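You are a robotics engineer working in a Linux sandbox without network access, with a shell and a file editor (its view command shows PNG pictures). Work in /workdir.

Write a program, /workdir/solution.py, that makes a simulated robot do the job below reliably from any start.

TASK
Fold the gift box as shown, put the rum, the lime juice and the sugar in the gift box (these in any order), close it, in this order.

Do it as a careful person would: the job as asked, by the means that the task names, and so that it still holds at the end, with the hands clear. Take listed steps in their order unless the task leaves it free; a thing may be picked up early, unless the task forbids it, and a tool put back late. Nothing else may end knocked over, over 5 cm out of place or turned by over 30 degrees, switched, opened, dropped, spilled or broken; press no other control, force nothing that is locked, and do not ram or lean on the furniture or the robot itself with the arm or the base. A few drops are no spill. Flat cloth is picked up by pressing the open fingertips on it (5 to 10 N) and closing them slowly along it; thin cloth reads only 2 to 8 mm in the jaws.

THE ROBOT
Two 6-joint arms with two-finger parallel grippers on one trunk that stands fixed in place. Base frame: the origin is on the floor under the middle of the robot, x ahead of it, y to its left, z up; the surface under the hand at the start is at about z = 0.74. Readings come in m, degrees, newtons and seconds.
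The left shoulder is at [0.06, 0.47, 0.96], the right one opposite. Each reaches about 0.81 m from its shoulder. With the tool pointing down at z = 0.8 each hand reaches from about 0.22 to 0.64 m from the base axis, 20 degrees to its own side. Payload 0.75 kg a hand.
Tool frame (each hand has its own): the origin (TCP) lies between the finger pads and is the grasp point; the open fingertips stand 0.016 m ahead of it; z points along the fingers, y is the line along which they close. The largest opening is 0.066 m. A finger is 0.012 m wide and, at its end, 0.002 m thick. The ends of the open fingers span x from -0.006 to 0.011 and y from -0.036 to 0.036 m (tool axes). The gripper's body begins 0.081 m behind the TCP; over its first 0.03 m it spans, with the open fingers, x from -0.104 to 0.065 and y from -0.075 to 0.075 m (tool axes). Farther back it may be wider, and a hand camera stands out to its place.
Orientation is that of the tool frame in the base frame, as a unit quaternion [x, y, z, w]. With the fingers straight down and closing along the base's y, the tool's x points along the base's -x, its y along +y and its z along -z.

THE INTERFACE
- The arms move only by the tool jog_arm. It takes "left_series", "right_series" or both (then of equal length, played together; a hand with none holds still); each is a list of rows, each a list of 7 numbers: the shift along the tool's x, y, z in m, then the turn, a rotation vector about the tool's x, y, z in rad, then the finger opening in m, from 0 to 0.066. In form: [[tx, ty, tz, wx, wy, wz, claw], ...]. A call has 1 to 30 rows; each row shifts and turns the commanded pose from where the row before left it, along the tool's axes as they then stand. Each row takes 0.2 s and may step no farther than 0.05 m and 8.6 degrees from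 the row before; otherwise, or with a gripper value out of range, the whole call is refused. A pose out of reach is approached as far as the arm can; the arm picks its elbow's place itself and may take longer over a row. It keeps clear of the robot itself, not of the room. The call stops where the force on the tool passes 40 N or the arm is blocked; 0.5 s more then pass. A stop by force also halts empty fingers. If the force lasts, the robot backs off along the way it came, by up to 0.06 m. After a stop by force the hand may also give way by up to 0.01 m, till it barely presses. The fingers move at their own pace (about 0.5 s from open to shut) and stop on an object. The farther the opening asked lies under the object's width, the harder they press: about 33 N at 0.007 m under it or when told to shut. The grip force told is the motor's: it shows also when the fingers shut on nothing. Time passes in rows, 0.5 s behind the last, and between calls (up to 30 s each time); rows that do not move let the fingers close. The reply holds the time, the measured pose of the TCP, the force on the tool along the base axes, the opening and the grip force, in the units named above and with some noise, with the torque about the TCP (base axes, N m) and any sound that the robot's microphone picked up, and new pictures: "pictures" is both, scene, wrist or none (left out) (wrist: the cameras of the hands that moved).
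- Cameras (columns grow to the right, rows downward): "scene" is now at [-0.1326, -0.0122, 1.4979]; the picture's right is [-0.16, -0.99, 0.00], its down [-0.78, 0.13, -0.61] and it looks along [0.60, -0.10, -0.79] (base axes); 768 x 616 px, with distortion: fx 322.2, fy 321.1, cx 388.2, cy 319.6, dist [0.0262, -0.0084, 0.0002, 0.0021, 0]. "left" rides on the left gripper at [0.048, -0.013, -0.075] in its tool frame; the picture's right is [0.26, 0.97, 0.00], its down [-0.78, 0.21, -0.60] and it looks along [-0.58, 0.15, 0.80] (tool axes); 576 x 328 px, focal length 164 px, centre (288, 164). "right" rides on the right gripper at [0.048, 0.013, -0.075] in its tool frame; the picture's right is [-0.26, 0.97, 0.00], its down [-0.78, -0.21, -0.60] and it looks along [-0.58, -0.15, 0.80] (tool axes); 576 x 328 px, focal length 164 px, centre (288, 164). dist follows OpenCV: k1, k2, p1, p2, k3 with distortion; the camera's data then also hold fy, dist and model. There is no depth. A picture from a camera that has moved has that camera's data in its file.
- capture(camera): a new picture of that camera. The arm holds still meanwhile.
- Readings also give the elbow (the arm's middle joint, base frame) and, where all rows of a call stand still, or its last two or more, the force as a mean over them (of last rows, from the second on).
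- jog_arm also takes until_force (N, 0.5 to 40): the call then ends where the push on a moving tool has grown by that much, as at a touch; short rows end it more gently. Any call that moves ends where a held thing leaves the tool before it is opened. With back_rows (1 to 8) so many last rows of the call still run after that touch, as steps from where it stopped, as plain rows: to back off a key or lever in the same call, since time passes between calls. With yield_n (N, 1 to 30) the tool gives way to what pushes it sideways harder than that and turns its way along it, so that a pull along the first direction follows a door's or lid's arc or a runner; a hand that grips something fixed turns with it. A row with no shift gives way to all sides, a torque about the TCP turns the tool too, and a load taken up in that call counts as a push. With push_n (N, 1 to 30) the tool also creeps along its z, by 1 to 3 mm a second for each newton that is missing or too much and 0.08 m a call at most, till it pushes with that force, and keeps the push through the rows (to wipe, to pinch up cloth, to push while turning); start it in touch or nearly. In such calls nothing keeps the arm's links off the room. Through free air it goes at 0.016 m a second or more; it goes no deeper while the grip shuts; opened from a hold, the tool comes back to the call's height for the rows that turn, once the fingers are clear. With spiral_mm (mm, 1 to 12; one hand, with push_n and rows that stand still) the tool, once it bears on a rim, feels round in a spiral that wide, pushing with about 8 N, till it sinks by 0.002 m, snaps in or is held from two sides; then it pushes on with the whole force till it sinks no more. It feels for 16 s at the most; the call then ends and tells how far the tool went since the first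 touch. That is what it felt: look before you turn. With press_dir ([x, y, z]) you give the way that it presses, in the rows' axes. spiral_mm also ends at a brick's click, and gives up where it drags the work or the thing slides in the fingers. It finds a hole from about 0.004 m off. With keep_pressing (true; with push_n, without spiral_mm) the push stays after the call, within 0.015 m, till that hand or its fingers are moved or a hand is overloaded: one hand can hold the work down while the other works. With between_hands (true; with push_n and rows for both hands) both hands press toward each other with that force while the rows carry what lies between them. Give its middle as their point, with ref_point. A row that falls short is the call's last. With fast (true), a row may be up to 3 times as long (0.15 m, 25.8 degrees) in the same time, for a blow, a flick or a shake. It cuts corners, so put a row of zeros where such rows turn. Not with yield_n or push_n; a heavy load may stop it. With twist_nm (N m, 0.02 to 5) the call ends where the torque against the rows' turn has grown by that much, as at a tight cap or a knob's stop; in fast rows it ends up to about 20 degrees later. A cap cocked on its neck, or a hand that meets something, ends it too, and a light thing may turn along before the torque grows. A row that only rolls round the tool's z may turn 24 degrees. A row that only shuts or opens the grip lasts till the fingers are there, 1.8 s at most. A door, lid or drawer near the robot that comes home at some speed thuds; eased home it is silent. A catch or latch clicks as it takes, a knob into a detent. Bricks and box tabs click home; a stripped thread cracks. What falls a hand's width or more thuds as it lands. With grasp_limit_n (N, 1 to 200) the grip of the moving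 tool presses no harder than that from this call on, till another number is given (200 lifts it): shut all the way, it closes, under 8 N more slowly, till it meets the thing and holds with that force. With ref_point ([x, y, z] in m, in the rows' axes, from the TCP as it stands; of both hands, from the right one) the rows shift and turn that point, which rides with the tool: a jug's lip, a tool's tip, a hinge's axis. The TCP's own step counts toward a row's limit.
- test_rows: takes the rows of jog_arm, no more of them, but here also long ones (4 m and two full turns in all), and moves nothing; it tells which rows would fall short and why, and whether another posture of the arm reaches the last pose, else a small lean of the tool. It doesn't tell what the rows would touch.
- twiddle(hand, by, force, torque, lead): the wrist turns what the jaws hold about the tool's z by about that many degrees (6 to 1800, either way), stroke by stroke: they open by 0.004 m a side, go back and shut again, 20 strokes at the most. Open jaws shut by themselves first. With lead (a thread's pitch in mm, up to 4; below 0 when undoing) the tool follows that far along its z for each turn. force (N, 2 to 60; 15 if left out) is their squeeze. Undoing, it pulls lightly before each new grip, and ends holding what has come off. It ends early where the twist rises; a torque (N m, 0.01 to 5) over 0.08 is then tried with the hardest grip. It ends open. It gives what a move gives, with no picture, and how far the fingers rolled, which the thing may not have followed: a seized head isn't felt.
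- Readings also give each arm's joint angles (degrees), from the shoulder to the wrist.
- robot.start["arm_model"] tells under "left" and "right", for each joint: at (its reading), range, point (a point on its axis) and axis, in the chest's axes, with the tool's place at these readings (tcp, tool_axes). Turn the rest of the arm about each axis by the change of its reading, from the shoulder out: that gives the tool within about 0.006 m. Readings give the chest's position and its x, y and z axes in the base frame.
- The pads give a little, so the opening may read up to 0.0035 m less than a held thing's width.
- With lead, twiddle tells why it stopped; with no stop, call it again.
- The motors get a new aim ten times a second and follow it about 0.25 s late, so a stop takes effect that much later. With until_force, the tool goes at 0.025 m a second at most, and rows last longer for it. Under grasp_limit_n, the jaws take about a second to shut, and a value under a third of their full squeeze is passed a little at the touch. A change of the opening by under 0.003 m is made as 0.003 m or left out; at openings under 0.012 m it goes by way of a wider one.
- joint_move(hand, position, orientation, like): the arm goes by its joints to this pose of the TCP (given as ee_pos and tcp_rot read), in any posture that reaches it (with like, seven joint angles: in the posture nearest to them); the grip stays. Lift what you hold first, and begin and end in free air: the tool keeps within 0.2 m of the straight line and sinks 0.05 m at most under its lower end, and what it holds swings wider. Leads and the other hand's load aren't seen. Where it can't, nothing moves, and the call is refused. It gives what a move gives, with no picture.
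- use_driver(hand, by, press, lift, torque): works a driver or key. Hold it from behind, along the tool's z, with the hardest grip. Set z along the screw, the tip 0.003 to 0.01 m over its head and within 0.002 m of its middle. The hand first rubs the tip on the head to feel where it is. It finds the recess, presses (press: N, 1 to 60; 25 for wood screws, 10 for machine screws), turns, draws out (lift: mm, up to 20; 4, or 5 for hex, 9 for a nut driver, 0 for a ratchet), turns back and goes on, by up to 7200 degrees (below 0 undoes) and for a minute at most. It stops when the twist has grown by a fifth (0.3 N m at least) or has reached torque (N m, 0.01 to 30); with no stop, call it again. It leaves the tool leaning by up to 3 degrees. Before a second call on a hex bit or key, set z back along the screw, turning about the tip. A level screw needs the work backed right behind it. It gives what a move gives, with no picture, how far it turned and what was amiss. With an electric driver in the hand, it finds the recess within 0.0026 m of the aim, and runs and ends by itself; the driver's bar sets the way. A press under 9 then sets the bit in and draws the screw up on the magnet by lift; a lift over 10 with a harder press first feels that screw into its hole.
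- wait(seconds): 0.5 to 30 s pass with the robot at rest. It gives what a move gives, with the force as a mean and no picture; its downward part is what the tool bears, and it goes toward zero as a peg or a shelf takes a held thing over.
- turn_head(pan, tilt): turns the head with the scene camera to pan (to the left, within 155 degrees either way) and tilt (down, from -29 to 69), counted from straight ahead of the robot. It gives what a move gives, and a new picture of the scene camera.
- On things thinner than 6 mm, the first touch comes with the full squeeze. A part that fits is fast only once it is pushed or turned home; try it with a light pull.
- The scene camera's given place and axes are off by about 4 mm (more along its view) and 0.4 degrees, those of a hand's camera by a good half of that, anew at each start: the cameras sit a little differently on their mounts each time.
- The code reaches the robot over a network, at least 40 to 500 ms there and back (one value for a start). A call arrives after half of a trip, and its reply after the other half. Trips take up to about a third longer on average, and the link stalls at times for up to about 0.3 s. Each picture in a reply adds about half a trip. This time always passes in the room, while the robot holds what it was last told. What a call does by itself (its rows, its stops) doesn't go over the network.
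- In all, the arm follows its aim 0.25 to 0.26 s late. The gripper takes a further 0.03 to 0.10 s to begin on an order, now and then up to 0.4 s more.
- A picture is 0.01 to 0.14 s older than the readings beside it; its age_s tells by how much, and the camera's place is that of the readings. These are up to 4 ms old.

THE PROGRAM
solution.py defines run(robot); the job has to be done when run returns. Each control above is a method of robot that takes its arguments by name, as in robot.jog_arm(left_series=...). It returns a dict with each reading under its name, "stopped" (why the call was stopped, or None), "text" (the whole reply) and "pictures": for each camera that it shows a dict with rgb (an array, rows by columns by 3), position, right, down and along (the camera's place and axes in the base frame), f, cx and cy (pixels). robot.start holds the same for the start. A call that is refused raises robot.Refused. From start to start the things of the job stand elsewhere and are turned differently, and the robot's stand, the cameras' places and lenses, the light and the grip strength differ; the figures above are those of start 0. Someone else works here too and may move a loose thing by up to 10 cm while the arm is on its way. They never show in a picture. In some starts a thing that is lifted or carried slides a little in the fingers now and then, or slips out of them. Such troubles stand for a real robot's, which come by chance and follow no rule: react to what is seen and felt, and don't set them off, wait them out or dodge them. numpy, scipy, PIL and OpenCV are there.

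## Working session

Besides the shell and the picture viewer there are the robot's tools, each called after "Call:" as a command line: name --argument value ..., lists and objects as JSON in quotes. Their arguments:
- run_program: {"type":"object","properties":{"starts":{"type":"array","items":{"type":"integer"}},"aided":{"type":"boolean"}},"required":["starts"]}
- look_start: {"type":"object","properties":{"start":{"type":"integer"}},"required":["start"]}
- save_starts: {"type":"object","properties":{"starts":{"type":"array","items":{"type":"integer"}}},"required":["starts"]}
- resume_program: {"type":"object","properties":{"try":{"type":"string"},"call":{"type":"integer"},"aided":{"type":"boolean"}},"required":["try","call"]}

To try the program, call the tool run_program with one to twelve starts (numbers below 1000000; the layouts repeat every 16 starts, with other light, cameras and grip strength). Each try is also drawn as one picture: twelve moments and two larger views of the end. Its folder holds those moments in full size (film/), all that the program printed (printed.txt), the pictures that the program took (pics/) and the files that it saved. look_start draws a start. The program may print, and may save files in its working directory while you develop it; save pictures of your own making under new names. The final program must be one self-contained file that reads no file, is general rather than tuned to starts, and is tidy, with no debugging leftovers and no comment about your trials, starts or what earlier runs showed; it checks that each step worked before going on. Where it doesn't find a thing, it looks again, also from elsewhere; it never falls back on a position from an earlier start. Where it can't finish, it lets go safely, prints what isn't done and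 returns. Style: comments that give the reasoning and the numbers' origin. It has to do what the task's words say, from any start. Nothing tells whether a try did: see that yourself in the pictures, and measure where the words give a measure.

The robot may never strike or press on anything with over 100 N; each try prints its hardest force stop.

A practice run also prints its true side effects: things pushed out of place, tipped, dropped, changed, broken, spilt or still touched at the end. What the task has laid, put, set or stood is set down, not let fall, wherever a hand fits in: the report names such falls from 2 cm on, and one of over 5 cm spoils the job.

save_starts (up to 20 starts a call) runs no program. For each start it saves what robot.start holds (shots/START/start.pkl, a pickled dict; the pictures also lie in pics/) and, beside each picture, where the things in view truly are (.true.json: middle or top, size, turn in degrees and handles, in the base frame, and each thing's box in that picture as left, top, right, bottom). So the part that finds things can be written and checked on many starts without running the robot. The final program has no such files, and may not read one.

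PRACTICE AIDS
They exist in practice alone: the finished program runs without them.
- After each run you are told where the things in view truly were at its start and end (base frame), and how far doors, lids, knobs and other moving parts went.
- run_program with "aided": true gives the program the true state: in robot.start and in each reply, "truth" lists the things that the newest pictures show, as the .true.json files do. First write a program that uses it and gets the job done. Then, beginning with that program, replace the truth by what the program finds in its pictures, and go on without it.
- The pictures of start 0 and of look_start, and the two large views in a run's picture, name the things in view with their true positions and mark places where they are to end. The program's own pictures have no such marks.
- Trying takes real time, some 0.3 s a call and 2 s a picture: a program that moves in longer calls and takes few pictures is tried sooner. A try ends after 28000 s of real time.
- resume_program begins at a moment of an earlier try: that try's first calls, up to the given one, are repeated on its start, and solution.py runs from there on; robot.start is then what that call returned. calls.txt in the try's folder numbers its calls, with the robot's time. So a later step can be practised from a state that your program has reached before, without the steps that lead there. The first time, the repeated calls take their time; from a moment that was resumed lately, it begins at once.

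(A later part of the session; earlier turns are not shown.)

```bash
cd /workdir && grep -n "^class \|    def \|^def " solution.py
```

```text
29:def turn(vec):
34:def turn_between(a, b):
39:def unit(v):
44:def frame(rot=np.eye(3), pos=(0, 0, 0)):
50:def inverse(m):
54:def apply(m, points):
58:def blend(a, b, s):
63:def gap(a, b):
77:class Stop(Exception):
81:class Arm:
87:    def __init__(self, name, start):
105:    def read(self, reply):
113:    def resync(self):
120:    def pose(self):
125:    def aim(self):
129:    def forward(self, q):
141:    def solve(self, pose, q, rounds=40):
152:    def posture(self, pose):
160:    def follow(self, poses, q):
170:    def lead(self, path, forces):
183:    def learn(self, moved):
197:    def rows(self, commands, gradually=False):
209:def sample(start, waypoints, step, step_deg=6.0):
220:class Body:
223:    def __init__(self, robot):
228:    def take(self, reply):
238:    def play(self, hand, commands, gradually=False, **options):
259:    def move(self, hand, waypoints, step=0.02, opening=None, push=None, **options):
271:    def trace(self, hand, poses, forces, **options):
276:    def together(self, **paths):
285:    def swing(self, hand, pose, opening=None):
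299:    def anchor(self, hand):
310:    def press(self, hand, force, rows=4, **options):
317:    def grip(self, hand, opening, rows=3, **options):
329:def mirrored(outline):
333:def blank_panels():
357:class Panel:
360:    def __init__(self, parent, crease, axis, outline):
379:    def hit(self, origin, rays):
390:def folded(pose, angles):
405:class View:
408:    def __init__(self, picture, arm=None):
424:    def pixels(self, points):
433:    def rays(self, pixels):
440:    def colours(self, pixels):
444:    def inside(self, pixels, margin=1):
451:def depth(poses, rays):
456:def silhouette(view, poses):
478:def find_edges(view, pixels, normals, reach):
506:def agreement(view, poses):
516:def fit(view, model, x, reaches):
529:        def misses(x):
547:def nudged(pose, x):
557:class Tracker:
563:    def __init__(self, body):
574:    def box_at(state):
578:    def box(self):
581:    def place(self, pose):
584:    def loosen(self, shift=0.004, yaw=0.02):
588:    def camera(self, name, view, state):
594:    def capture(self, name):
597:    def expect(self, spread, angles):
602:    def look(self, name, view=None, tries=1, options=({},)):
612:        def angles(x, option):
616:        def model(x, option):
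625:        def merit(x, _, agree, total, option):
649:    def reconcile(self, hand, views, least):
660:    def search(self, yaws, options=({},)):
685:def plan_view(view, camera, height):
690:def tint_of(rgb):
695:def board_map(view, camera):
703:def covered(poses, camera, corner, shape):
713:def table_edge(view, camera):
726:def strip(half, v0, v1):
730:class Item:
737:    def __init__(self, name, size, parts, marks, feature, scores, place):
744:    def templates(self, yaw, slant, cell):
749:        def drawn(outlines, shifts):
763:    def match(self, view, camera, middle, reach, cell, yaws, floor):
780:        def likeness(looks, counts):
794:    def refine(self, view, camera, pose):
807:    def find(self, view, camera, middle, reach, floor=TABLE):
822:def yaw_of(pose):
827:def whiteness(rgb, usual):
831:def greenness(rgb, usual):
836:def blueness(rgb, usual):
862:def spin(axis, degrees):
866:def spot(x, y, yaw=0.0):
871:def lifted(pose, height):
875:def tool(lean_u, lean_v, az):
883:def astride(out, side, roll, lean):
890:def heel(rot):
895:def radial(out, degrees, r, off=0.0):
901:def need(condition, otherwise):
906:class Bench:
909:    def __init__(self, robot):
915:    def at(self, place, rot):
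919:    def on(self, panel, place, rot, angles):
923:    def where(self, hand):
926:    def force(self, force):
930:    def holds(self, hand, least, most):
934:    def rise(self, hand, height):
940:    def over(self, hand, pose, opening, height=85):
945:    def park(self, hand, x=0.33, y=0.42):
953:    def release(self, hand, by=12):
956:    def withdraw(self):
968:    def settle(self, hand, pose, within=0.0012):
978:    def look(self, camera, options=({},)):
984:    def locate(self):
995:    def calibrate(self):
1017:    def hold(self, hand, u, v, lean_u=-10, lean_v=30, force=10):
1026:    def slide(self, goal, force=6):
1051:    def take_front(self):
1061:    def carry(self, goal):
1070:    def work_place(self, x=0.362, inside=0.09, y=0.07):
1076:    def first_place(self):
1081:class Tray(Bench):
1084:    def pinch(self, su, hover, squeeze, inward, down=11, upto=42):
1100:        def touch(place, tilt, force):
1134:    def sweep(self, su, start=17, upto=168):
1142:        def pose(angle, start, shift=np.zeros(3)):
1151:        def push(angle):
1174:    def fold_side(self, su):
1197:    def tuck_ear(self, su, sv):
1204:        def pose(stand, angle):
1224:    def pinch_ear(self, su):
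1238:    def tuck_ears(self, sv):
1249:    def front_pose(self, v, z, roll, opening=0.0, lean=0.0):
1254:    def take_near_side(self):
1267:    def lift_front(self):
1289:    def catch_front(self):
1297:    def fold_front(self):
1331:    def press_ridge(self):
1353:    def flatten_ear(self, su):
1357:        def pose(angle):
1373:class Lid(Tray):
1376:    def tipped(self, degrees):
1381:    def behind(self, tip, roll=45):
1386:    def raise_back_wall(self):
1396:        def pose(wall, off=0):
1400:        def swing_wall(angles, force):
1421:    def look_at_lid(self, options=({},)):
1427:    def slope_lid(self):
1433:    def fold_wing(self, su):
1454:    def fold_flap(self):
1488:    def crease_wing(self, su):
1494:        def pose(inner, roll=0.0, opening=66.0):
1498:        def over_lid(wall, inside=46, above=0):
1502:        def jaws(angle):
1532:    def crease_lid(self):
1559:    def on_lid(self, wall, lid, reach=10, off=0.0):
1565:    def lid_push(self, stations):
1570:    def lid_shut(self):
1580:    def close(self):
1594:        def corner(gape, reach, roll, opening):
1643:class Job(Lid):
1646:    def __init__(self, robot):
1650:    def survey(self, item):
1664:    def in_reach(self, hand, *poses):
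1672:    def grip_on(item, lean, az):
1676:    def sight(self, hand, item):
1695:    def pick(self, hand, item, grip, opening=66):
1714:    def convey(self, hand, goal):
1725:    def set_down(self, hand, item, pose):
1736:    def put_back(self):
1747:    def in_the_way(self, item, pose):
1760:    def rake(self, hand, item):
1766:        def way(share):
1791:    def shift(self, item):
1820:    def clear_table(self):
1832:    def turn_box(self):
1846:    def load(self, item):
1895:    def steps(self):
1915:    def retreat(self):
1923:    def do(self, name, action, tries=8):
1939:def run(robot):
```

```bash
cd /workdir && sed -n 1249,1296p solution.py; sed -n 220,325p solution.py; sed -n 1895,1946p solution.py
```

```text
    def front_pose(self, v, z, roll, opening=0.0, lean=0.0):
        """The inner fingertip of the left hand is at (v, z)."""
        rot = astride(V, 1, roll, -lean)
        return self.at(np.array([12, v, z]) + rot[:, 1] * opening / 2, rot)

    def take_near_side(self):
        """The right hand grips the near side and sets it upright; gives the pose of that grip."""
        rot = astride(-U, -1, 0, 22)
        pose = lambda stand, back=0: self.at(np.array([-91.5, -15, 1.5]) + radial(-U, stand, 37.2) - back * rot[:, 2], rot)
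        self.over("right", pose(self.eye.angles["near side"], 45), 50)
        self.look("right")
        stand = self.eye.angles["near side"]
        self.body.move("right", [pose(stand, 30), pose(stand)], 0.01, opening=0.035)
        self.body.grip("right", 0, 6, grasp_limit_n=200)
        need(self.holds("right", 1, 6), "the fingers missed the near side")
        self.body.move("right", [pose(90)] * 2)
        return pose(90)

    def lift_front(self):
        """Raises the straight front wall by its end, 111 mm from the crease; gives the way on for the left hand."""
        body, pose = self.body, self.front_pose
        overlap = lambda a: np.interp(a, [10, 60, 90], [8, 13, 20])
        tip = lambda a: np.array([0, 96.7, 1.5]) + radial(V, a, 111, 4) - overlap(a) * radial(V, max(a, 72), 1)
        held = self.take_near_side()
        self.over("left", pose(228, 35, 35), 0, 125)
        body.move("left", [pose(228, 35, 35)], 0.012)
        self.look("left")
        start = self.eye.angles["front wall"]
        if start < 20:
            # Lifted by its side, the blank lets a fingertip under the wall's end.
            body.move("left", [pose(222, 4, 42)], 0.008)
            body.move("right", [lifted(held, 30)], 0.006)
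            body.move("left", [pose(212, 3, 42), pose(200, 5, 42)], 0.003, push=self.force(-2.5 * V))
            body.move("right", [held], 0.005)
        body.press("right", -8 * UP)
        angles = np.arange(max(10, start - 25), 91, 2.5)
        body.trace("left", [pose(*tip(a)[1:], np.interp(a, [10, 50, 90], [42, 35, 22])) for a in angles],
                   [self.force(-np.interp(a, [20, 50], [4, 1.5]) * V) for a in angles])
        return (84, 92, 22, 0), (70, 86, 22, 22), (61, 74, 22, 54), (57, 60, 22, 52)

    def catch_front(self):
        """Comes down astride a front wall that has sprung half open; gives the way on for the left hand."""
        self.take_near_side()
        self.body.press("right", -8 * UP)
        self.over("left", self.front_pose(90, 100, 35, 66), 66, 100)
        self.look("left")
        return (90, 78, 35, 66), (80, 72, 35, 60), (62, 60, 25, 52)

class Body:
    """Both arms, and the calls that move them."""

    def __init__(self, robot):
        self.robot = robot
        self.arms = {h: Arm(h, robot.start) for h in HANDS}
        self.clicks, self.carrying, self.last = 0, None, "left"

    def take(self, reply):
        """Takes in a reply. Any stop resets the commands of both arms."""
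        self.clicks += str(reply.get("heard", "")).count("click")
        for arm in self.arms.values():
            arm.read(reply)
        if reply["stopped"]:
            for arm in self.arms.values():
                arm.resync()
            raise Stop(reply["stopped"])

    def play(self, hand, commands, gradually=False, **options):
        """Sends commands in calls of 30 rows, each row safely under the limits of 0.05 m and 8.6 degrees."""
        arm, other = self.arms[hand], self.arms[HANDS[hand == "left"]]
        state, pinning, self.last = (arm.goal, arm.slack, arm.load, arm.push), other.push, hand
        while commands:
            commands = sample(arm.command, commands, 0.04, 8.0)
            rows, arm.command = arm.rows(commands[:30], gradually), commands[:30][-1]
            try:
                self.take(self.robot.jog_arm(**{hand + "_series": rows}, **options))
                commands = commands[30:]
            except Stop as stop:
                # Board that springs out from between the fingers ends a call as a dropped thing does.
                if self.carrying or "left the tool" not in str(stop):
                    raise
                row = re.search(r"row (\d+)", str(stop))
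                commands = commands[min(int(row[1]) if row else 1, len(commands) - 1):] if len(commands) > 1 else []
                # The stop has also slackened the other hand. With its friction, more than 12 N may read as an overload.
                if pinning.any():
                    self.press(other.name, pinning * min(1, 12 / np.linalg.norm(pinning)), 2)
                arm.goal, arm.slack, arm.load, arm.push = state

    def move(self, hand, waypoints, step=0.02, opening=None, push=None, **options):
        """Along straight lines; push is a force (base axes) or a function of the pose that gives one."""
        arm = self.arms[hand]
        poses = sample(arm.aim, waypoints, step)
        moved = gap(arm.aim, poses[-1])[0]
        if opening is not None:
            arm.opening = float(opening)
        forces = [np.zeros(3) if push is None else push(p) if callable(push) else np.array(push, float) for p in poses]
        self.play(hand, arm.lead(arm.follow(poses, arm.goal + arm.error), forces), **options)
        if push is None:
            arm.learn(moved)

    def trace(self, hand, poses, forces, **options):
        """One row a pose, each with the force (base axes) that the tips are to exert there."""
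        arm = self.arms[hand]
        self.play(hand, arm.lead(arm.follow(poses, arm.goal + arm.error), forces), **options)

    def together(self, **paths):
        """Both hands at once; each path is that hand's poses (30 at most) and the forces to exert there."""
        series, self.last = {}, "left"
        for hand, (poses, forces) in paths.items():
            arm = self.arms[hand]
            commands = arm.lead(arm.follow(poses, arm.goal + arm.error), forces)
            series[hand + "_series"], arm.command = arm.rows(commands), commands[-1]
        self.take(self.robot.jog_arm(**series))

    def swing(self, hand, pose, opening=None):
        """Through free air by the joints, which can't run into the wrist's singular pose or a joint's end."""
        arm = self.arms[hand]
        start, end = arm.goal + arm.error, arm.posture(pose)
        if end is None:
            raise Stop(f"the {hand} hand can't reach {pose[:3, 3].round(3)}")
        moved = gap(arm.aim, pose)[0]
        n = int(max(moved / 0.025, np.abs(end - start).max() / 0.1)) + 2
        if opening is not None:
            arm.opening = float(opening)
        ease = np.sin(np.linspace(0, np.pi / 2, n + 1)[1:])
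        self.play(hand, arm.lead([start + s * (end - start) for s in ease], np.zeros((n, 3))))
        arm.learn(moved)

    def anchor(self, hand):
        """Rows are relative, and one that falls short shifts all later ones; a joint move names the pose outright."""
        arm, like = self.arms[hand], np.zeros(7)
        pose, before, like[MOVING] = arm.command @ inverse(TO_TIP), arm.q, np.degrees(arm.q)
        try:
            self.take(self.robot.joint_move(hand=hand, position=pose[:3, 3].tolist(), like=like.tolist(),
                                            orientation=Rotation.from_matrix(pose[:3, :3]).as_quat().tolist()))
        except self.robot.Refused:
            return
        arm.friction[:, 0] -= arm.q - before

    def press(self, hand, force, rows=4, **options):
        """Lean on what the tips touch with this force (base axes), without dragging it."""
        arm = self.arms[hand]
        arm.goal, arm.load = arm.q.copy(), np.zeros(6)
        goal = arm.lead([arm.q + arm.error], [np.array(force, float)])[0]
        self.play(hand, [blend(arm.command, goal, (i + 1) / rows) for i in range(rows)], **options)

    def grip(self, hand, opening, rows=3, **options):
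        arm = self.arms[hand]
        arm.opening = float(opening)
        self.play(hand, [arm.command] * rows, **options)



# --------------------------------------------------------------------------------------------------- Tracking the box

    def steps(self):
        """The job, in order. Creasing the wings and the lid lays the back wall flat, so it is raised once more."""
        return [("find the blank", self.locate),
                ("calibrate the hands", self.calibrate),
                ("clear the table", self.clear_table),
                *((f"fold the {SIDE[su]} side", partial(self.fold_side, su)) for su in (-1, 1)),
                ("tuck the front ears", partial(self.tuck_ears, 1)),
                ("tuck the back ears", partial(self.tuck_ears, -1)),
                ("fold the front wall", self.fold_front),
                *((f"crease the {SIDE[su]} back ear", partial(self.flatten_ear, su)) for su in SIDE),
                ("raise the back wall", self.raise_back_wall),
                *((f"fold the {SIDE[su]} wing", partial(self.fold_wing, su)) for su in SIDE),
                ("fold the flap", self.fold_flap),
                *((f"crease the {SIDE[su]} wing", partial(self.crease_wing, su)) for su in SIDE),
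                ("crease the lid", self.crease_lid),
                ("raise the back wall again", self.raise_back_wall),
                ("turn the box", self.turn_box),
                *((f"put in the {item.name}", partial(self.load, item)) for item in ITEMS),
                ("close the box", self.close)]

    def retreat(self):
        """After a failure: sets down what is carried, lets go, and takes the hands away."""
        try:
            self.put_back()
        except (Stop, self.robot.Refused) as stop:
            print("putting back:", stop)
        self.withdraw()

    def do(self, name, action, tries=8):
        """Tries a step till its checks pass; between tries the hands go away and the box is found anew."""
        self.states = [{}]
        for self.attempt in range(tries):
            try:
                if self.attempt:
                    self.locate()
                action()
                return True
            # A picture with nothing usable in it can also end in one of the numerical errors.
            except (Stop, self.robot.Refused, ValueError, IndexError, cv2.error) as stop:
                print(f"{name}: {stop}")
                self.retreat()
        return False


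def run(robot):
    job = Job(robot)
    steps = job.steps()
    for i, (name, action) in enumerate(steps):
        if not job.do(name, action):
            print("Not done:", ", ".join(name for name, _ in steps[i:]))
            return
    print("The box is folded, filled and closed.")
```

```bash
cd /workdir && paste <(sed -n 150,330p runs/127_start347/calls.txt) | awk '{printf "%s:%s:%s  ", $1,$2,substr($4,1,4); if (NR%8==0) print ""}'; ls runs/127_start347/pics | grep png | sed -n 40,110p | tr '\n' ' '; cat /tmp/forcelog.py
```

```text
150:297.9:jog_  151:299.4:jog_  152:300.8:jog_  153:305.4:jog_  154:306.9:jog_  155:307.0:capt  156:308.6:jog_  157:309.7:jog_  
158:310.7:jog_  159:312.0:jog_  160:313.2:jog_  161:314.5:jog_  162:315.7:jog_  163:316.9:jog_  164:318.4:jog_  165:319.4:jog_  
166:320.3:jog_  167:326.9:jog_  168:330.7:jog_  169:331.7:jog_  170:332.8:jog_  171:334.2:jog_  172:335.1:jog_  173:337.1:jog_  
174:338.6:jog_  175:338.7:capt  176:340.3:jog_  177:341.4:jog_  178:342.6:jog_  179:343.9:jog_  180:345.1:jog_  181:346.4:jog_  
182:347.6:jog_  183:349.0:jog_  184:350.1:jog_  185:350.9:jog_  186:358.1:jog_  187:361.5:jog_  188:362.8:jog_  189:363.6:jog_  
190:365.0:jog_  191:366.1:jog_  192:372.8:jog_  193:375.2:jog_  194:376.3:jog_  195:376.4:capt  196:380.0:jog_  197:381.3:jog_  
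198:388.0:jog_  199:392.6:jog_  200:393.6:jog_  201:394.8:jog_  202:395.9:jog_  203:397.5:wait  204:400.6:jog_  205:401.8:jog_  
206:402.8:jog_  207:407.5:jog_  208:408.3:join  209:410.7:jog_  210:415.4:jog_  211:416.2:join  212:416.4:capt  213:419.8:jog_  
214:421.6:jog_  215:423.1:jog_  216:424.6:jog_  217:428.4:jog_  218:430.2:jog_  219:431.7:jog_  220:433.1:jog_  221:434.6:jog_  
222:436.8:jog_  223:439.9:jog_  224:440.7:join  225:442.7:jog_  226:446.4:jog_  227:447.2:join  228:447.4:capt  229:451.8:jog_  
230:453.6:jog_  231:455.1:jog_  232:456.7:jog_  233:463.0:jog_  234:463.1:capt  235:465.0:jog_  236:469.4:jog_  237:476.1:jog_  
238:478.4:jog_  239:481.8:jog_  240:483.3:jog_  241:484.5:jog_  242:487.1:jog_  243:487.2:capt  244:489.0:jog_  245:493.2:jog_  
246:499.9:jog_  247:502.2:jog_  248:505.8:jog_  249:507.3:jog_  250:508.5:jog_  251:515.2:jog_  252:521.6:jog_  253:521.8:capt  
254:523.4:jog_  255:526.6:jog_  256:528.9:jog_  257:530.3:jog_  258:531.5:jog_  259:533.4:jog_  260:535.6:jog_  261:537.1:jog_  
262:539.4:jog_  263:539.5:capt  264:541.1:jog_  265:544.4:jog_  266:546.2:jog_  267:547.7:jog_  268:548.9:jog_  269:550.9:jog_  
270:553.1:jog_  271:554.5:jog_  272:555.6:jog_  273:560.7:jog_  274:561.5:join  275:563.8:jog_  276:567.8:jog_  277:568.7:join  
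278:568.8:capt  279:572.5:jog_  280:574.3:jog_  281:575.7:jog_  282:577.2:jog_  283:583.4:jog_  284:583.5:capt  285:585.4:jog_  
286:589.6:jog_  287:596.3:jog_  288:598.6:jog_  289:602.1:jog_  290:603.5:jog_  291:604.7:jog_  292:607.2:jog_  293:607.3:capt  
294:609.4:jog_  295:613.8:jog_  296:620.5:jog_  297:622.7:jog_  298:626.2:jog_  299:627.7:jog_  300:628.9:jog_  301:631.2:jog_  
302:634.3:jog_  303:635.1:join  304:636.2:jog_  305:643.0:jog_  306:644.6:jog_  307:645.5:join  308:645.6:capt  309:651.3:jog_  
310:651.4:capt  311:653.2:jog_  312:655.3:jog_  313:656.3:jog_  314:659.1:jog_  315:661.4:jog_  316:661.5:capt  317:663.5:jog_  
318:665.3:jog_  319:667.8:jog_  320:669.6:jog_  321:671.0:jog_  322:677.7:jog_  323:679.0:jog_  324:680.6:jog_  325:681.9:jog_  
326:683.5:jog_  327:685.5:jog_  328:686.6:jog_  329:688.0:jog_  330:689.5:jog_  304_left.png 320_scene.png 326_right.png 336_right.png 352_scene.png 354_right.png 360_left.png 384_scene.png 385_scene.png 386_scene.png 388_right.png 394_left.png 413_scene.png 414_scene.png 415_scene.png 417_right.png 423_left.png 442_scene.png 443_scene.png 444_scene.png 446_right.png 452_left.png 476_right.png 488_left.png 493_right.png 501_right.png 511_right.png 523_scene.png 525_right.png 534_right.png 543_right.png 558_scene.png 560_right.png 575_right.png 578_right.png 594_right.png 599_right.png 620_scene.png 622_left.png 627_right.png 639_scene.png 646_scene.png 647_scene.png 650_right.png 652_right.png 661_right.png 670_right.png 675_scene.png 678_right.png 680_right.png 690_right.png 697_right.png 702_scene.png 705_left.png 707_left.png 715_left.png 722_left.png 725_left.png 733_left.png 736_right.png 758_scene.png 760_left.png _take=Body.take
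def take(self,reply):
    try: _take(self,reply)
    finally:
        h=self.last; a=self.arms[h]
        if JOB and np.linalg.norm(a.force)>FMIN:
            f=sys._getframe(); names=[]
            while f:
                if f.f_code.co_name not in ('take','play','move','trace','g','<lambda>'): names.append('%s:%d'%(f.f_code.co_name,f.f_lineno))
                f=f.f_back
            log('        F #%d'%JOB[0].robot.n,h,'%.0f'%np.linalg.norm(a.force),a.force,'at',JOB[0].where(h),'off',(a.pose-a.aim)[:3,3]*1000,'/'.join(names[:2]))
Body.take=take
FMIN=20
```

```bash
cd /workdir && python3 - <<'E'
from PIL import Image, ImageDraw
names=['354_right','360_left','384_scene','394_left','413_scene','423_left','442_scene','452_left','476_right']
W=Image.new('RGB',(576*3,328*3))
for i,n in enumerate(names):
    im=Image.open(f'runs/127_start347/pics/{n}.png').convert('RGB')
    if 'scene' in n: im=im.crop((150,170,560,404)).resize((576,328))
    ImageDraw.Draw(im).text((4,4),n,fill=(255,0,0))
    W.paste(im,(i%3*576,i//3*328))
W.save('/tmp/o347.png')
E
sed -n 310,440p runs/127_start347/calls.txt | awk '{printf "%s:%s:%s  ", $1,$2,substr($4,1,4); if (NR%8==0) print ""}'
```

```text
310:651.4:capt  311:653.2:jog_  312:655.3:jog_  313:656.3:jog_  314:659.1:jog_  315:661.4:jog_  316:661.5:capt  317:663.5:jog_  
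318:665.3:jog_  319:667.8:jog_  320:669.6:jog_  321:671.0:jog_  322:677.7:jog_  323:679.0:jog_  324:680.6:jog_  325:681.9:jog_  
326:683.5:jog_  327:685.5:jog_  328:686.6:jog_  329:688.0:jog_  330:689.5:jog_  331:690.3:jog_  332:693.6:jog_  333:694.5:join  
334:695.9:jog_  335:697.4:jog_  336:698.6:jog_  337:704.2:jog_  338:705.1:join  339:706.2:turn  340:706.5:capt  341:708.6:capt  
342:714.5:jog_  343:714.6:capt  344:716.5:jog_  345:718.5:jog_  346:719.6:jog_  347:722.4:jog_  348:724.6:jog_  349:724.8:capt  
350:726.4:jog_  351:733.1:jog_  352:734.7:jog_  353:736.0:jog_  354:737.6:jog_  355:739.5:jog_  356:740.6:jog_  357:742.1:jog_  
358:743.5:jog_  359:744.4:jog_  360:747.6:jog_  361:748.5:join  362:750.1:jog_  363:751.6:jog_  364:752.8:jog_  365:758.5:jog_  
366:759.3:join  367:760.4:turn  368:760.6:capt  369:762.8:capt  370:768.7:jog_  371:768.9:capt  372:770.6:jog_  373:772.7:jog_  
374:773.7:jog_  375:776.6:jog_  376:778.9:jog_  377:779.1:capt  378:780.7:jog_  379:787.0:jog_  380:788.6:jog_  381:789.9:jog_  
382:791.5:jog_  383:793.0:jog_  384:794.0:jog_  385:795.4:jog_  386:796.9:jog_  387:797.7:jog_  388:801.0:jog_  389:801.8:join  
390:803.5:jog_  391:805.0:jog_  392:806.2:jog_  393:811.9:jog_  394:812.8:join  395:814.1:turn  396:814.2:capt  397:816.4:capt  
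398:822.2:jog_  399:822.3:capt  400:824.2:jog_  401:826.3:jog_  402:827.3:jog_  403:830.2:jog_  404:832.6:jog_  405:832.8:capt  
406:834.4:jog_  407:840.7:jog_  408:842.4:jog_  409:843.6:jog_  410:845.2:jog_  411:846.7:jog_  412:847.9:jog_  413:849.2:jog_  
414:850.4:jog_  415:852.0:jog_  416:853.1:jog_  417:853.9:jog_  418:855.5:jog_  419:857.2:jog_  420:858.6:jog_  421:860.6:jog_  
422:862.5:jog_  423:864.1:jog_  424:865.8:jog_  425:868.0:jog_  426:869.7:jog_  427:872.1:jog_  428:872.2:capt  429:874.6:jog_  
430:875.6:jog_  431:876.9:jog_  432:878.3:jog_  433:881.4:jog_  434:882.3:jog_  435:888.3:jog_  436:889.2:join  437:890.6:jog_  
438:892.3:jog_  439:894.1:jog_  440:894.2:capt  
```

View /tmp/o347.png

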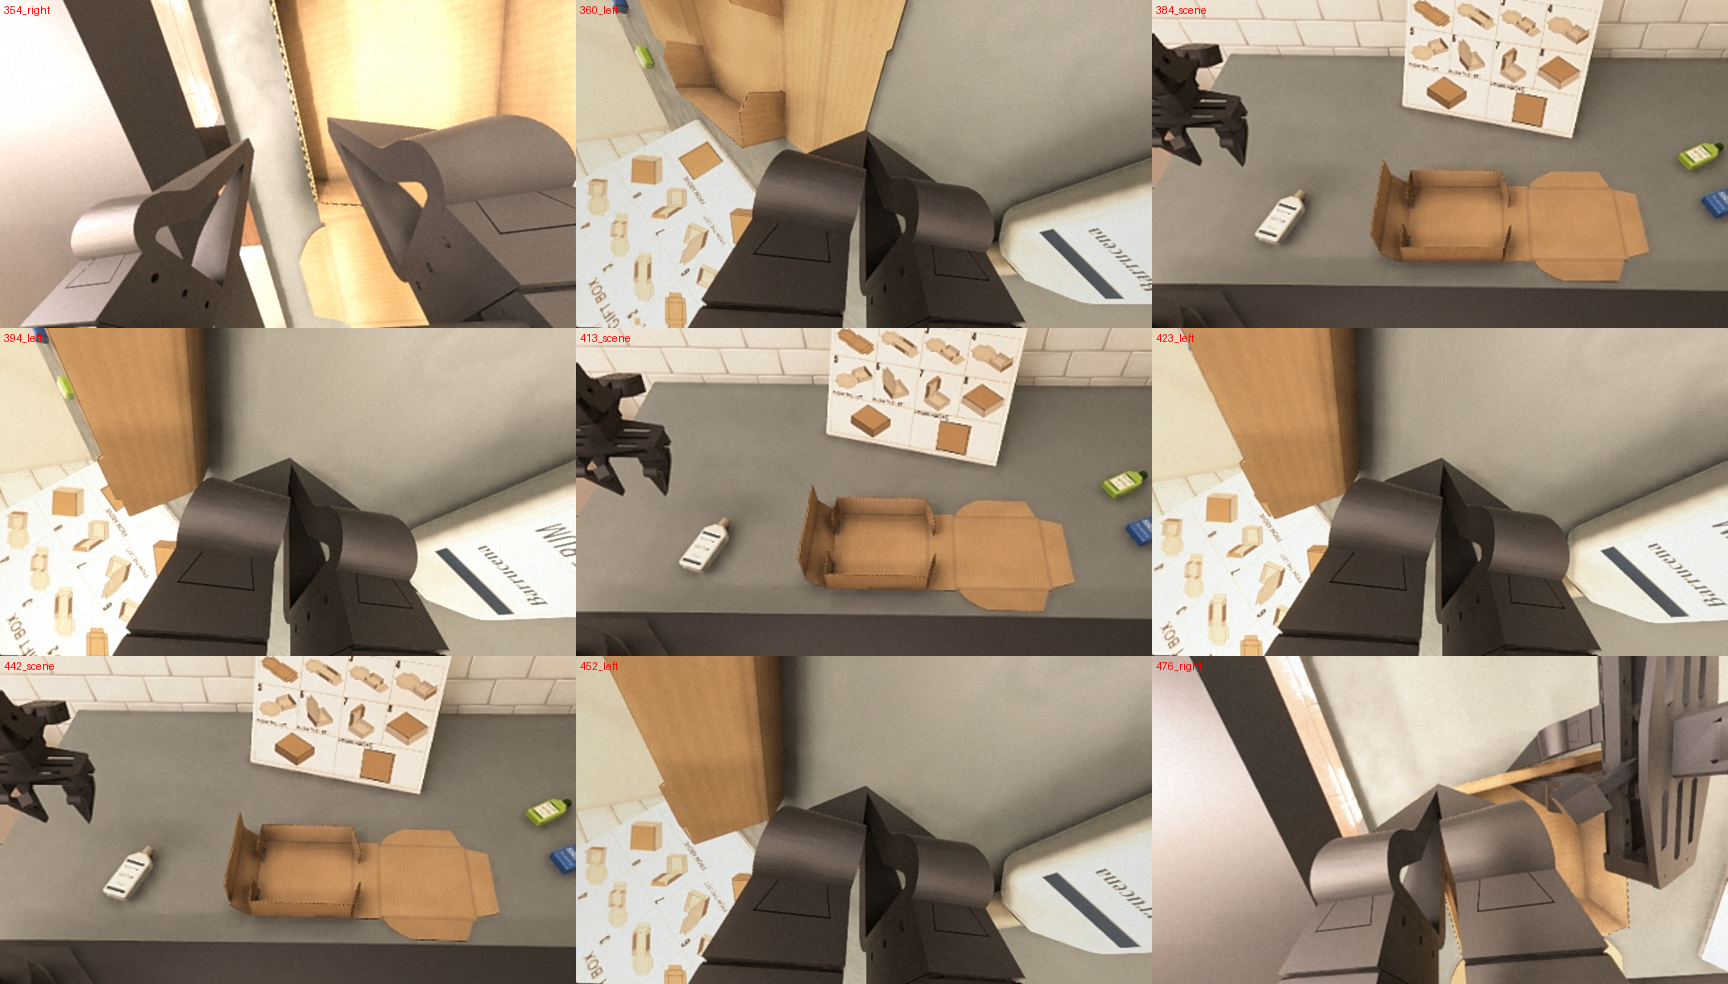

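```bash
cd /workdir && ls dev; cat dev/mk.sh; cat dev/final.sh; cat /tmp/c1.py; wc -l dev/*.py | tail -20
```

```text
an1.py
an2.py
an3.py
an4.py
an5.py
an6.py
base0.py
bench.py
dbg.py
dry.py
exp.py
exp_old.py
fallback_v099.py
final.sh
final_v108.py
final_v110.py
final_v116.py
final_v118.py
final_v123.py
final_v126.py
final_v127.py
geo.py
it0.py
it1.py
it2.py
items.py
job.py
job_old.py
job_v058.py
job_v075.py
job_v078.py
job_v089.py
job_v092.py
job_v094.py
job_v097b.py
job_v099.py
job_v102.py
kin0.py
main.py
mk.sh
motion.py
motion_old.py
off.py
pick.py
pr.sh
replay.py
run.py
sheet.py
v107
v110
v116
v118
v123
v126
v127
vision.py
vision_v090.py
vision_v097.py
vision_v097b.py
# usage: mk.sh until [checkpoint rundir-prefix ...]
cd /workdir; cat dev/motion.py dev/vision.py dev/items.py dev/job.py dev/dbg.py dev/run.py > solution.py
python3 - "$@" <<'PY'
import sys,glob,base64,zlib,pickle,ast
blob=[]
for r in sys.argv[3:]:
  for f in sorted(glob.glob('/workdir/runs/%s/ck_%s.pkl'%(r,sys.argv[2]))):
    raw=open(f,'rb').read(); blob.append(base64.b64encode(zlib.compress(raw)).decode()); print(f.split('/')[3],'call',pickle.loads(raw)['n'])
open('/workdir/solution.py','a').write('\nUNTIL=%s\nBLOB=%r\n'%(sys.argv[1],blob)); ast.parse(open('/workdir/solution.py').read())
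PY
python3 -c "import runpy; runpy.run_path(\"/workdir/solution.py\")" && python3 -m pyflakes solution.py 2>/dev/null | grep -i undefined
cd /workdir; cat dev/motion.py dev/vision.py dev/items.py dev/job.py dev/main.py | grep -v -E '^\s*(log|snap|note)\(' > solution.py
python3 -c "import runpy; runpy.run_path('/workdir/solution.py')" && python3 -m pyflakes solution.py; grep -n -E '\b(log|snap|note)\(' solution.py | grep -v np.log; wc solution.py
import sys
def sub(f,a,b,n=1):
    s=open(f).read()
    assert s.count(a)==n,(f,a,s.count(a))
    open(f,'w').write(s.replace(a,b))
M,Vi,I,J=('/workdir/dev/%s.py'%n for n in ('motion','vision','items','job'))
def before(f,a,text,n=1):
    """comment lines above the line that starts with a (indent taken from the file)"""
    lines=open(f).read().split('\n'); hits=[i for i,l in enumerate(lines) if l.lstrip().startswith(a)]
    assert len(hits)==n,(f,a,len(hits))
    i=hits[0]; pad=lines[i][:len(lines[i])-len(lines[i].lstrip())]
    lines[i:i]=[pad+'# '+t for t in text.split('\n')]; open(f,'w').write('\n'.join(lines))
def doc(f,a,text):
    """docstring under the def or class line that starts with a; replaces one that is there"""
    lines=open(f).read().split('\n'); hits=[i for i,l in enumerate(lines) if l.lstrip().startswith(a)]
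    assert len(hits)==1,(f,a,len(hits))
    i=hits[0]; pad=lines[i][:len(lines[i])-len(lines[i].lstrip())]+'    '; j=i+1
    if lines[j].lstrip().startswith('"""'):
        while not (lines[j].rstrip().endswith('"""') and len(lines[j].strip())>3): j+=1
        j+=1
    new=[(pad+t if t else '') for t in ('"""'+text+'"""').split('\n')]
    if a.startswith('class') and lines[j].strip(): new.append('')
    lines[i+1:j]=new; open(f,'w').write('\n'.join(lines))
    817 dev/job_v089.py
    832 dev/job_v092.py
    877 dev/job_v094.py
    893 dev/job_v097b.py
    897 dev/job_v099.py
    931 dev/job_v102.py
     21 dev/kin0.py
     10 dev/main.py
    321 dev/motion.py
    200 dev/motion_old.py
      9 dev/off.py
     17 dev/pick.py
     33 dev/replay.py
      3 dev/run.py
     19 dev/sheet.py
    401 dev/vision.py
    323 dev/vision_v090.py
    337 dev/vision_v097.py
    343 dev/vision_v097b.py
  25856 total
```

```bash
cd /workdir && sed -n 160,208p solution.py; sed -n 871,1016p solution.py
```

```text
    def follow(self, poses, q):
        """True joint angles along these poses, going on from q."""
        path = []
        for pose in poses:
            q, miss = self.solve(pose, q)
            if miss > 2e-3:
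                raise Stop(f"the {self.name} hand can't reach {pose[:3, 3].round(3)}")
            path.append(q)
        return path

    def lead(self, path, forces):
        """Commands that make the joints follow this path and the tips push with these forces."""
        commands = []
        for q, force in zip(path, forces):
            q = np.r_[q[:5], np.clip(q[5], -MAX_ROLL, MAX_ROLL)]
            step, load = q - self.error - self.goal, self.forward(q)[1][:3].T @ force / STIFFNESS
            # The lead that overcomes friction swings round within the first 0.2 degrees after a joint turns back.
            self.slack = np.clip(self.slack + 12 * step + 3 * (load - self.load), -self.friction[:, 1], self.friction[:, 1])
            self.travel = np.where(step * self.travel >= 0, self.travel, 0) + step
            self.goal, self.load, self.push = q - self.error, load, force
            commands.append(self.forward(self.goal + self.friction[:, 0] + self.slack + load)[0])
        return commands

    def learn(self, moved):
        """After a move through free air, what each joint lags is its friction plus its unbalanced weight."""
        lag = self.solve(self.command, self.q)[0] - self.q
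        for j in range(6):
            self.doubt[j] += np.diag(np.radians([0.3, 0.03]) ** 2) * min(1.0, moved / 0.15)
            # A joint that hardly moved tells nothing, nor do the two rolls while the wrist is nearly straight.
            if abs(self.travel[j]) < np.radians(1.0) or (j in (3, 5) and abs(self.q[4]) < 0.25):
                continue
            seen = np.array([1.0, np.sign(self.travel[j])])
            gain = self.doubt[j] @ seen / (seen @ self.doubt[j] @ seen + np.radians(0.13) ** 2)
            self.friction[j] += gain * (lag[j] - seen @ self.friction[j])
            self.doubt[j] -= np.outer(gain, seen @ self.doubt[j])
        self.friction[:, 1] = np.maximum(self.friction[:, 1], np.radians(0.05))

    def rows(self, commands, gradually=False):
        """Rows of jog_arm for these commands; gradually spreads the fingers' travel over all of them."""
        rows, last = [], self.command @ inverse(TO_TIP)
        first = np.clip(self.width, 0, OPEN) if gradually else self.opening
        for command, opening in zip(commands, np.linspace(first, self.opening, len(commands) + 1)[1:]):
            now = command @ inverse(TO_TIP)
            step = inverse(last) @ now
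            rows.append(np.r_[step[:3, 3], Rotation.from_matrix(step[:3, :3]).as_rotvec(), opening].tolist())
            last = now
        return rows


def lifted(pose, height):
    return frame(pos=height / 1000 * UP) @ pose


def tool(lean_u, lean_v, az):
    """Orientation with the wrist leaning by these degrees toward +u and +v; the fingers close toward azimuth az."""
    z = -unit([np.tan(np.radians(lean_u)), np.tan(np.radians(lean_v)), 1])
    y = np.array([np.cos(np.radians(az)), np.sin(np.radians(az)), 0])
    y = unit(y - z * (y @ z))
    return np.c_[np.cross(y, z), y, z]


def astride(out, side, roll, lean):
    """Orientation that closes across a crease: finger `side` is the outer one, the wrist is rolled outward by
    `roll` and leans along the crease (toward UP x out) by `lean` degrees."""
    y = side * out
    return spin(np.cross(UP, out), roll) @ spin(out, -lean) @ np.c_[np.cross(y, -UP), y, -UP]


def heel(rot):
    """From the middle of a fingertip to its lower corner (mm); the tip spans -6 to 11 mm along the tool's x."""
    return rot[:, 0] * np.clip(2.5 - 100 * rot[2, 0], -6, 11)


def radial(out, degrees, r, off=0.0):
    """The point r along a panel that is folded up by this angle, and off its middle plane on the outer side."""
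    c, s = np.cos(np.radians(degrees)), np.sin(np.radians(degrees))
    return out * (r * c + off * s) + UP * (r * s - off * c)


def need(condition, otherwise):
    if not condition:
        raise Stop(otherwise)


class Bench:
    """What all steps share: places in the box's axes, looking, parking, and moving the box."""

    def __init__(self, robot):
        self.robot, self.body = robot, Body(robot)
        self.arms, self.eye = self.body.arms, Tracker(self.body)
        # edge is the table's, once seen; states are the ways the creases may stand if the step at hand is broken off.
        self.edge, self.attempt, self.states = None, 0, [{}]

    def at(self, place, rot):
        """Pose for a place (mm) and an orientation in the box's axes."""
        return self.eye.box @ frame(rot, np.array(place, float) / 1000)

    def on(self, panel, place, rot, angles):
        """Pose that rides on a panel, given in the flat blank's coordinates (mm), for these changed angles."""
        return folded(self.eye.box, self.eye.angles | angles)[panel] @ frame(rot, np.array(place, float) / 1000)

    def where(self, hand):
        return apply(inverse(self.eye.box), self.arms[hand].pose[:3, 3]) * 1000

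    def force(self, force):
        """A force or a shift in the box's axes, in those of the base."""
        return self.eye.box[:3, :3] @ np.asarray(force, float)

    def holds(self, hand, least, most):
        """Whether the fingers have stopped between these openings (mm)."""
        return least < self.arms[hand].width * 1000 < most

    def rise(self, hand, height):
        """Lifts the hand straight up, till it is at least this high over the table."""
        pose = self.arms[hand].aim
        if pose[2, 3] < TABLE + height / 1000 - 0.002:
            self.body.move(hand, [frame(pose[:3, :3], [*pose[:2, 3], TABLE + height / 1000])], 0.015)

    def over(self, hand, pose, opening, height=85):
        """Brings the hand over a pose, above the walls."""
        self.rise(hand, height)
        self.body.swing(hand, frame(pose[:3, :3], [*pose[:2, 3], TABLE + height / 1000]), opening / 1000)

    def park(self, hand, x=0.33, y=0.42):
        """Takes the hand aside, where it hides nothing of the box from the scene camera."""
        pose = frame(tool(0, 0, 90), [x, OWN[hand] * y, TABLE + 0.22])
        if gap(self.arms[hand].aim, pose)[0] > 0.03:
            self.rise(hand, 110)
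            self.body.swing(hand, pose)
            self.body.anchor(hand)

    def release(self, hand, by=12):
        self.body.grip(hand, min(OPEN, self.arms[hand].width + by / 1000), grasp_limit_n=200)

    def withdraw(self):
        """Lets go and takes both hands away, each first backward along its fingers; the one that holds the box goes last."""
        self.body.carrying = None
        for hand in sorted(HANDS, key=lambda hand: hand != self.body.last):
            arm = self.arms[hand]
            for move in (lambda: self.release(hand, 45) if arm.width > 0.001 else None,
                         lambda: self.body.move(hand, [arm.aim @ frame(pos=-0.04 * UP)], 0.01), lambda: self.park(hand)):
                try:
                    move()
                except (Stop, self.robot.Refused) as stop:
                    print("on the way back:", stop)

    def settle(self, hand, pose, within=0.0012):
        """Corrects for where the joints' friction left the hand."""
        arm = self.arms[hand]
        self.body.move(hand, [pose], 0.008)
        for _ in range(2):
            miss = pose[:3, 3] - arm.pose[:3, 3]
            if np.linalg.norm(miss[:2]) < within:
                break
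            self.body.move(hand, [frame(pos=miss * [0.8, 0.8, 0]) @ arm.aim] * 2)

    def look(self, camera, options=({},)):
        """Measures the box anew with this camera, or failing that with the scene camera."""
        self.eye.loosen()
        seen = self.eye.look(camera, None, 3, options) or self.eye.look("scene", None, 3, options)
        need(seen, "the box isn't seen where it was")

    def locate(self):
        """Finds the box anew, from other places of the hands and the head if need be."""
        yaws = np.degrees(yaw_of(self.eye.box)) + np.arange(-60, 61, 4)
        for x, y, pan in ((0.33, 0.42, 0), (0.25, 0.6, 12), (0.45, 0.62, -12)):
            for hand in HANDS:
                self.park(hand, x, y)
            self.robot.turn_head(pan=pan, tilt=55)
            if self.eye.search(yaws, self.states):
                return
        raise Stop("the box isn't found")

    def calibrate(self):
        """Shows the blank to each hand's camera in six postures, which tells the joints' zero errors."""
        if self.attempt:
            self.eye = Tracker(self.body)
            self.locate()
        before = self.eye.box
        for hand, s in OWN.items():
            views = []
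            # Places (mm), leans and turns that set every joint differently; each new attempt looks from a little higher.
            for x, y, z, lean_u, lean_v, az in ((300, 130, 150, 15, 0, 50), (340, 220, 120, 0, 0, 0),
                                                (350, 100, 110, 0, 30, 0), (400, 130, 110, -25, 10, 80),
                                                (430, 180, 100, 0, 10, 20), (330, 40, 100, -10, 35, -20)):
                pose = frame(tool(lean_u, s * lean_v, 90 + s * (az - 90)), [x / 1000, s * y / 1000, TABLE])
                self.body.swing(hand, lifted(pose, z + 8 * self.attempt), OPEN)
                views.append(self.eye.capture(hand))
            self.park(hand)
            # A false estimate leaves about half of the outline unexplained, glare and shadow as a rule under a quarter.
            need(self.eye.reconcile(hand, views, 0.77 - 0.03 * self.attempt), f"the {hand} camera's pictures don't agree")
        view = self.eye.capture("scene")
        need(self.eye.look("scene", view) and gap(before, self.eye.box)[0] < 0.025, "the blank was moved meanwhile")
        self.edge = table_edge(view, self.eye.camera("scene", view, self.eye.state))
```

```bash
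cd /workdir && cat dev/dbg.py; cat dev/run.py; grep -n "def lift_front" -A62 dev/job.py | grep -n -E "log\(|snap\(|note\("
```

```text
import pickle,sys,traceback
np.set_printoptions(precision=1,suppress=True,linewidth=200)
SHORT={'front wall':'FW','wall top':'WT','inner wall':'IW','left front ear':'fFE','right front ear':'nFE','left back ear':'fBE','right back ear':'nBE','lid flap':'FL','left side':'fS','right side':'nS','left lid wing':'fW','right lid wing':'nW','lid':'LID','back wall':'BW'}
MINE={'FW':'front wall','WT':'wall top','IW':'inner wall','fFE':'far front ear','nFE':'near front ear','fBE':'far back ear','nBE':'near back ear','FL':'flap','fS':'far side','nS':'near side','fW':'far wing','nW':'near wing','LID':'lid','BW':'back wall'}
SAID={}; _print=print; LOG=[]; JOB=[]
def log(*a):
    with open('log.txt','a') as f: _print(*[round(float(x),1) if isinstance(x,(float,np.floating)) else x for x in a],file=f)
def print(*a): _print(*[str(x)[:110] for x in a]); log('!!',*a)
class Spy:
    """counts calls, keeps the newest truth"""
    def __init__(s,robot,n=0): s._r=robot; s.start=robot.start; s.Refused=robot.Refused; s.n=n; s.T={}; s.fresh={}; s.time=0; s.note(robot.start)
    def note(s,reply):
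        t=reply.get('truth') or []; s.time=reply.get('time',s.time)
        if isinstance(t,dict): t=t['things']
        if reply.get('pictures'):
            s.fresh={x['name']:x for x in t}
            if 'gift box back wall' not in s.fresh and 'gift box lid' in s.fresh and 'gift box' in s.fresh:
                p=apply(inverse(true_box(s.fresh)),s.fresh['gift box lid']['pivot'])*1000
                s.fresh['gift box back wall']={'now':float(np.degrees(np.arctan2(p[2]-1.5,-96.7-p[1])))}
            s.T.update(s.fresh)
    def __getattr__(s,k):
        f=getattr(s._r,k)
        def call(**kw):
            s.n+=1; r=f(**kw); s.note(r)
            if r.get('heard'): log('      SOUND',s.n,r['heard'])
            if r.get('stopped'): log('      STOP',s.n,r['stopped'][:90])
            for key in r:
                if 'out of reach' in key or 'short' in key: log('      REACH',s.n,key[:80],str(r[key])[:150])
            return r
        return call
def true_box(T):
    b=T['gift box']; a=np.radians((b['yaw']+360)%360-180)
    return frame(turn([0,0,a]),[b['centre'][0],b['centre'][1],TABLE])
def state(T):
    now={s:round(T['gift box '+n]['now']) for n,s in SHORT.items() if 'gift box '+n in T}
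    for n in ('gift box','rum','lime juice','sugar'):
        if n in T: b=T[n]; now[n.split()[-1] if n=='gift box' else n.split()[0]]='(%d %d %d y%d t%d)'%(*[round(1000*c) for c in b['centre']],(b['yaw']+(360 if n=='gift box' else 180))%360-180,b['tilt'])
    new={k:v for k,v in now.items() if (SAID.get(k)!=v if isinstance(v,str) else abs(SAID.get(k,0)-v)>1)}; SAID.update(new); return ' '.join('%s%s'%kv for kv in new.items())
def truth_angles(T): return {MINE[s]:T['gift box '+n]['now'] for n,s in SHORT.items() if 'gift box '+n in T}
def wrong(eye,T):
    t=truth_angles(T); return ' '.join('%s %.0f/%.0f'%(s,eye.angles[n],t[n]) for s,n in MINE.items() if n in t and abs(eye.angles[n]-t[n])>(2.5 if s[1]=='S' else 5))
def snap(tag='',cam='scene'):
    r=JOB[0].robot
    if not r.T: log(tag,'#%d t%d'%(r.n,r.time)); return
    r.capture(camera=cam); log(tag,'#%d t%d'%(r.n,r.time),state(r.fresh))
def note(eye,last,shown): eye.last,eye.shown=last,shown
def overlay(view,poses):
    im=view.rgb.clip(0,255).astype(np.uint8).copy()
    n,pl,px,nr=silhouette(view,poses); o=find_edges(view,px,nr,3) if len(px) else []
    for p,k in zip(px,o): cv2.circle(im,tuple((p+.5).astype(int)),1,(0,0,255) if abs(k)<1.2 else (255,0,0),-1)
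    return im
def checkpoint(i,job):
    def dump(o): return {k:v for k,v in o.__dict__.items() if k not in ('body','eye','arms','robot','shown','things')}
    pickle.dump(dict(i=i,n=job.robot.n,T=job.robot.T,things={k.name:v for k,v in job.things.items()},job=dump(job),eye=dump(job.eye),body=dump(job.body),arms={h:dump(a) for h,a in job.arms.items()}),open('ck_%s.pkl'%i,'wb'))
def restore(robot,blob):
    import base64,zlib
    ds=[pickle.loads(zlib.decompress(base64.b64decode(b))) for b in blob]
    d=min(ds,key=lambda d:sum(np.linalg.norm((d['arms'][h]['reading']@inverse(TO_TIP))[:3,3]-robot.start[h+'_ee_pos']) for h in HANDS)); r=Spy(robot,d['n']); r.T={**d['T'],**r.T}
    def make(c,v): o=c.__new__(c); o.__dict__.update(v); return o
    body=make(Body,d['body']); body.arms={h:make(Arm,v) for h,v in d['arms'].items()}; body.robot=r
    eye=make(Tracker,d['eye']); eye.body=body; job=make(Job,d['job']); job.body=body; job.eye=eye; job.arms=body.arms; job.robot=r
    job.things={it:d['things'][it.name] for it in ITEMS if it.name in d['things']}
    for k,v in FRESH.items(): job.__dict__.setdefault(k,v)
    return job,d['i']
FRESH={'states':[{}]}
TRIES=5
_look=Tracker.look
LOOKS=[]
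def spy_look(self,name,view=None,tries=1,options=({},)):
    view=view or self.capture(name); r=self.body.robot
    rec=dict(pos=view.pose[:3,3],mean=view.rgb.mean(),n=r.n,name=name,state=self.state.copy(),cov=self.cov.copy(),angles=dict(self.angles),unsure=dict(self.unsure),options=options,tries=tries,T=dict(r.fresh),arms={h:(a.q.copy(),a.reading.copy(),a.width) for h,a in self.body.arms.items()})
    ok=_look(self,name,view,tries,options); LOOKS.append(rec)
    e=''
    if 'gift box' in r.fresh: d=inverse(true_box(r.fresh))@self.box; e='err %s %.1f'%(d[:2,3]*1000,np.degrees(yaw_of(d)))
    log('      look #%d'%r.n,*self.last,e,'|',state(r.fresh),'| est/true',wrong(self,r.fresh))
    return ok
Tracker.look=spy_look
def watch(cls,name,cam='scene'):
    f=getattr(cls,name)
    def g(self,*a,**k):
        out=f(self,*a,**k); snap('   after %s %s'%(name,' '.join(getattr(x,'name',str(x)) for x in a if isinstance(x,(int,str,Item)))),cam); return out
    setattr(cls,name,g)
_refine=Item.refine
def spy_refine(self,view,camera,pose):
    s,p=_refine(self,view,camera,pose)
    if s>0.4: log('      item',self.name,'%.2f'%s,p[:2,3]*1000,np.degrees(yaw_of(p)))
    return s,p
Item.refine=spy_refine
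_holds=Bench.holds
def spy_holds(self,hand,a,b):
    log('      width',hand,self.arms[hand].width*1000); return _holds(self,hand,a,b)
Bench.holds=spy_holds
_withdraw=Bench.withdraw
def spy_withdraw(self):
    snap('   FAILED')
    for h in HANDS:
        if self.arms[h].pose[2,3]<TABLE+0.2: snap('   FAILED '+h,h)
    _withdraw(self)
Bench.withdraw=spy_withdraw
def drive(robot,until=99,blob=None,skip=()):
    job,i0=restore(robot,blob) if blob else (Job(Spy(robot)),0); JOB.append(job)
    try:
        for i,(name,action) in enumerate(job.steps()):
            if i<i0 or i>until or i in skip: continue
            log('==',i,name); ok=job.do(name,action,TRIES); snap('   end'); checkpoint(i+1,job)
            if not ok: print('GAVE UP',i,name); break
    finally:
        pickle.dump(LOOKS,open('looks.pkl','wb'))
    return job
for n in ('pinch','sweep','tuck_ear','pinch_ear','pick','set_down','slide'): watch(Job,n)
def run(robot):
    drive(robot,UNTIL,BLOB if robot.start['time']>5 else None)
15:443-            snap("      tipped", "left"); snap("      tipped"); log('        ', self.where("left"), self.where("right"))
17:445-            snap("      under", "left"); snap("      under"); log('        ', self.where("left"), self.where("right"))
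23:451-        snap("      lifted")
49:477-            snap('      way %s'%(place,)); log('        ', self.where("left"), self.arms["left"].force)
53:481-            snap('      shut', "left")
55:483-            snap('      lifted', "left")
62:490-        snap('      low', "left")
```

```bash
cd /workdir && sh dev/mk.sh 7; cat /tmp/forcelog.py >> solution.py; python3 -c "import runpy; runpy.run_path('/workdir/solution.py')"; tail -22 solution.py | cut -c1-150
```

```text
    finally:
        pickle.dump(LOOKS,open('looks.pkl','wb'))
    return job
for n in ('pinch','sweep','tuck_ear','pinch_ear','pick','set_down','slide'): watch(Job,n)
def run(robot):
    drive(robot,UNTIL,BLOB if robot.start['time']>5 else None)

UNTIL=7
BLOB=[]
_take=Body.take
def take(self,reply):
    try: _take(self,reply)
    finally:
        h=self.last; a=self.arms[h]
        if JOB and np.linalg.norm(a.force)>FMIN:
            f=sys._getframe(); names=[]
            while f:
                if f.f_code.co_name not in ('take','play','move','trace','g','<lambda>'): names.append('%s:%d'%(f.f_code.co_name,f.f_lineno))
                f=f.f_back
            log('        F #%d'%JOB[0].robot.n,h,'%.0f'%np.linalg.norm(a.force),a.force,'at',JOB[0].where(h),'off',(a.pose-a.aim)[:3,3]*1000,'/'.join(
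Body.take=take
FMIN=20
```

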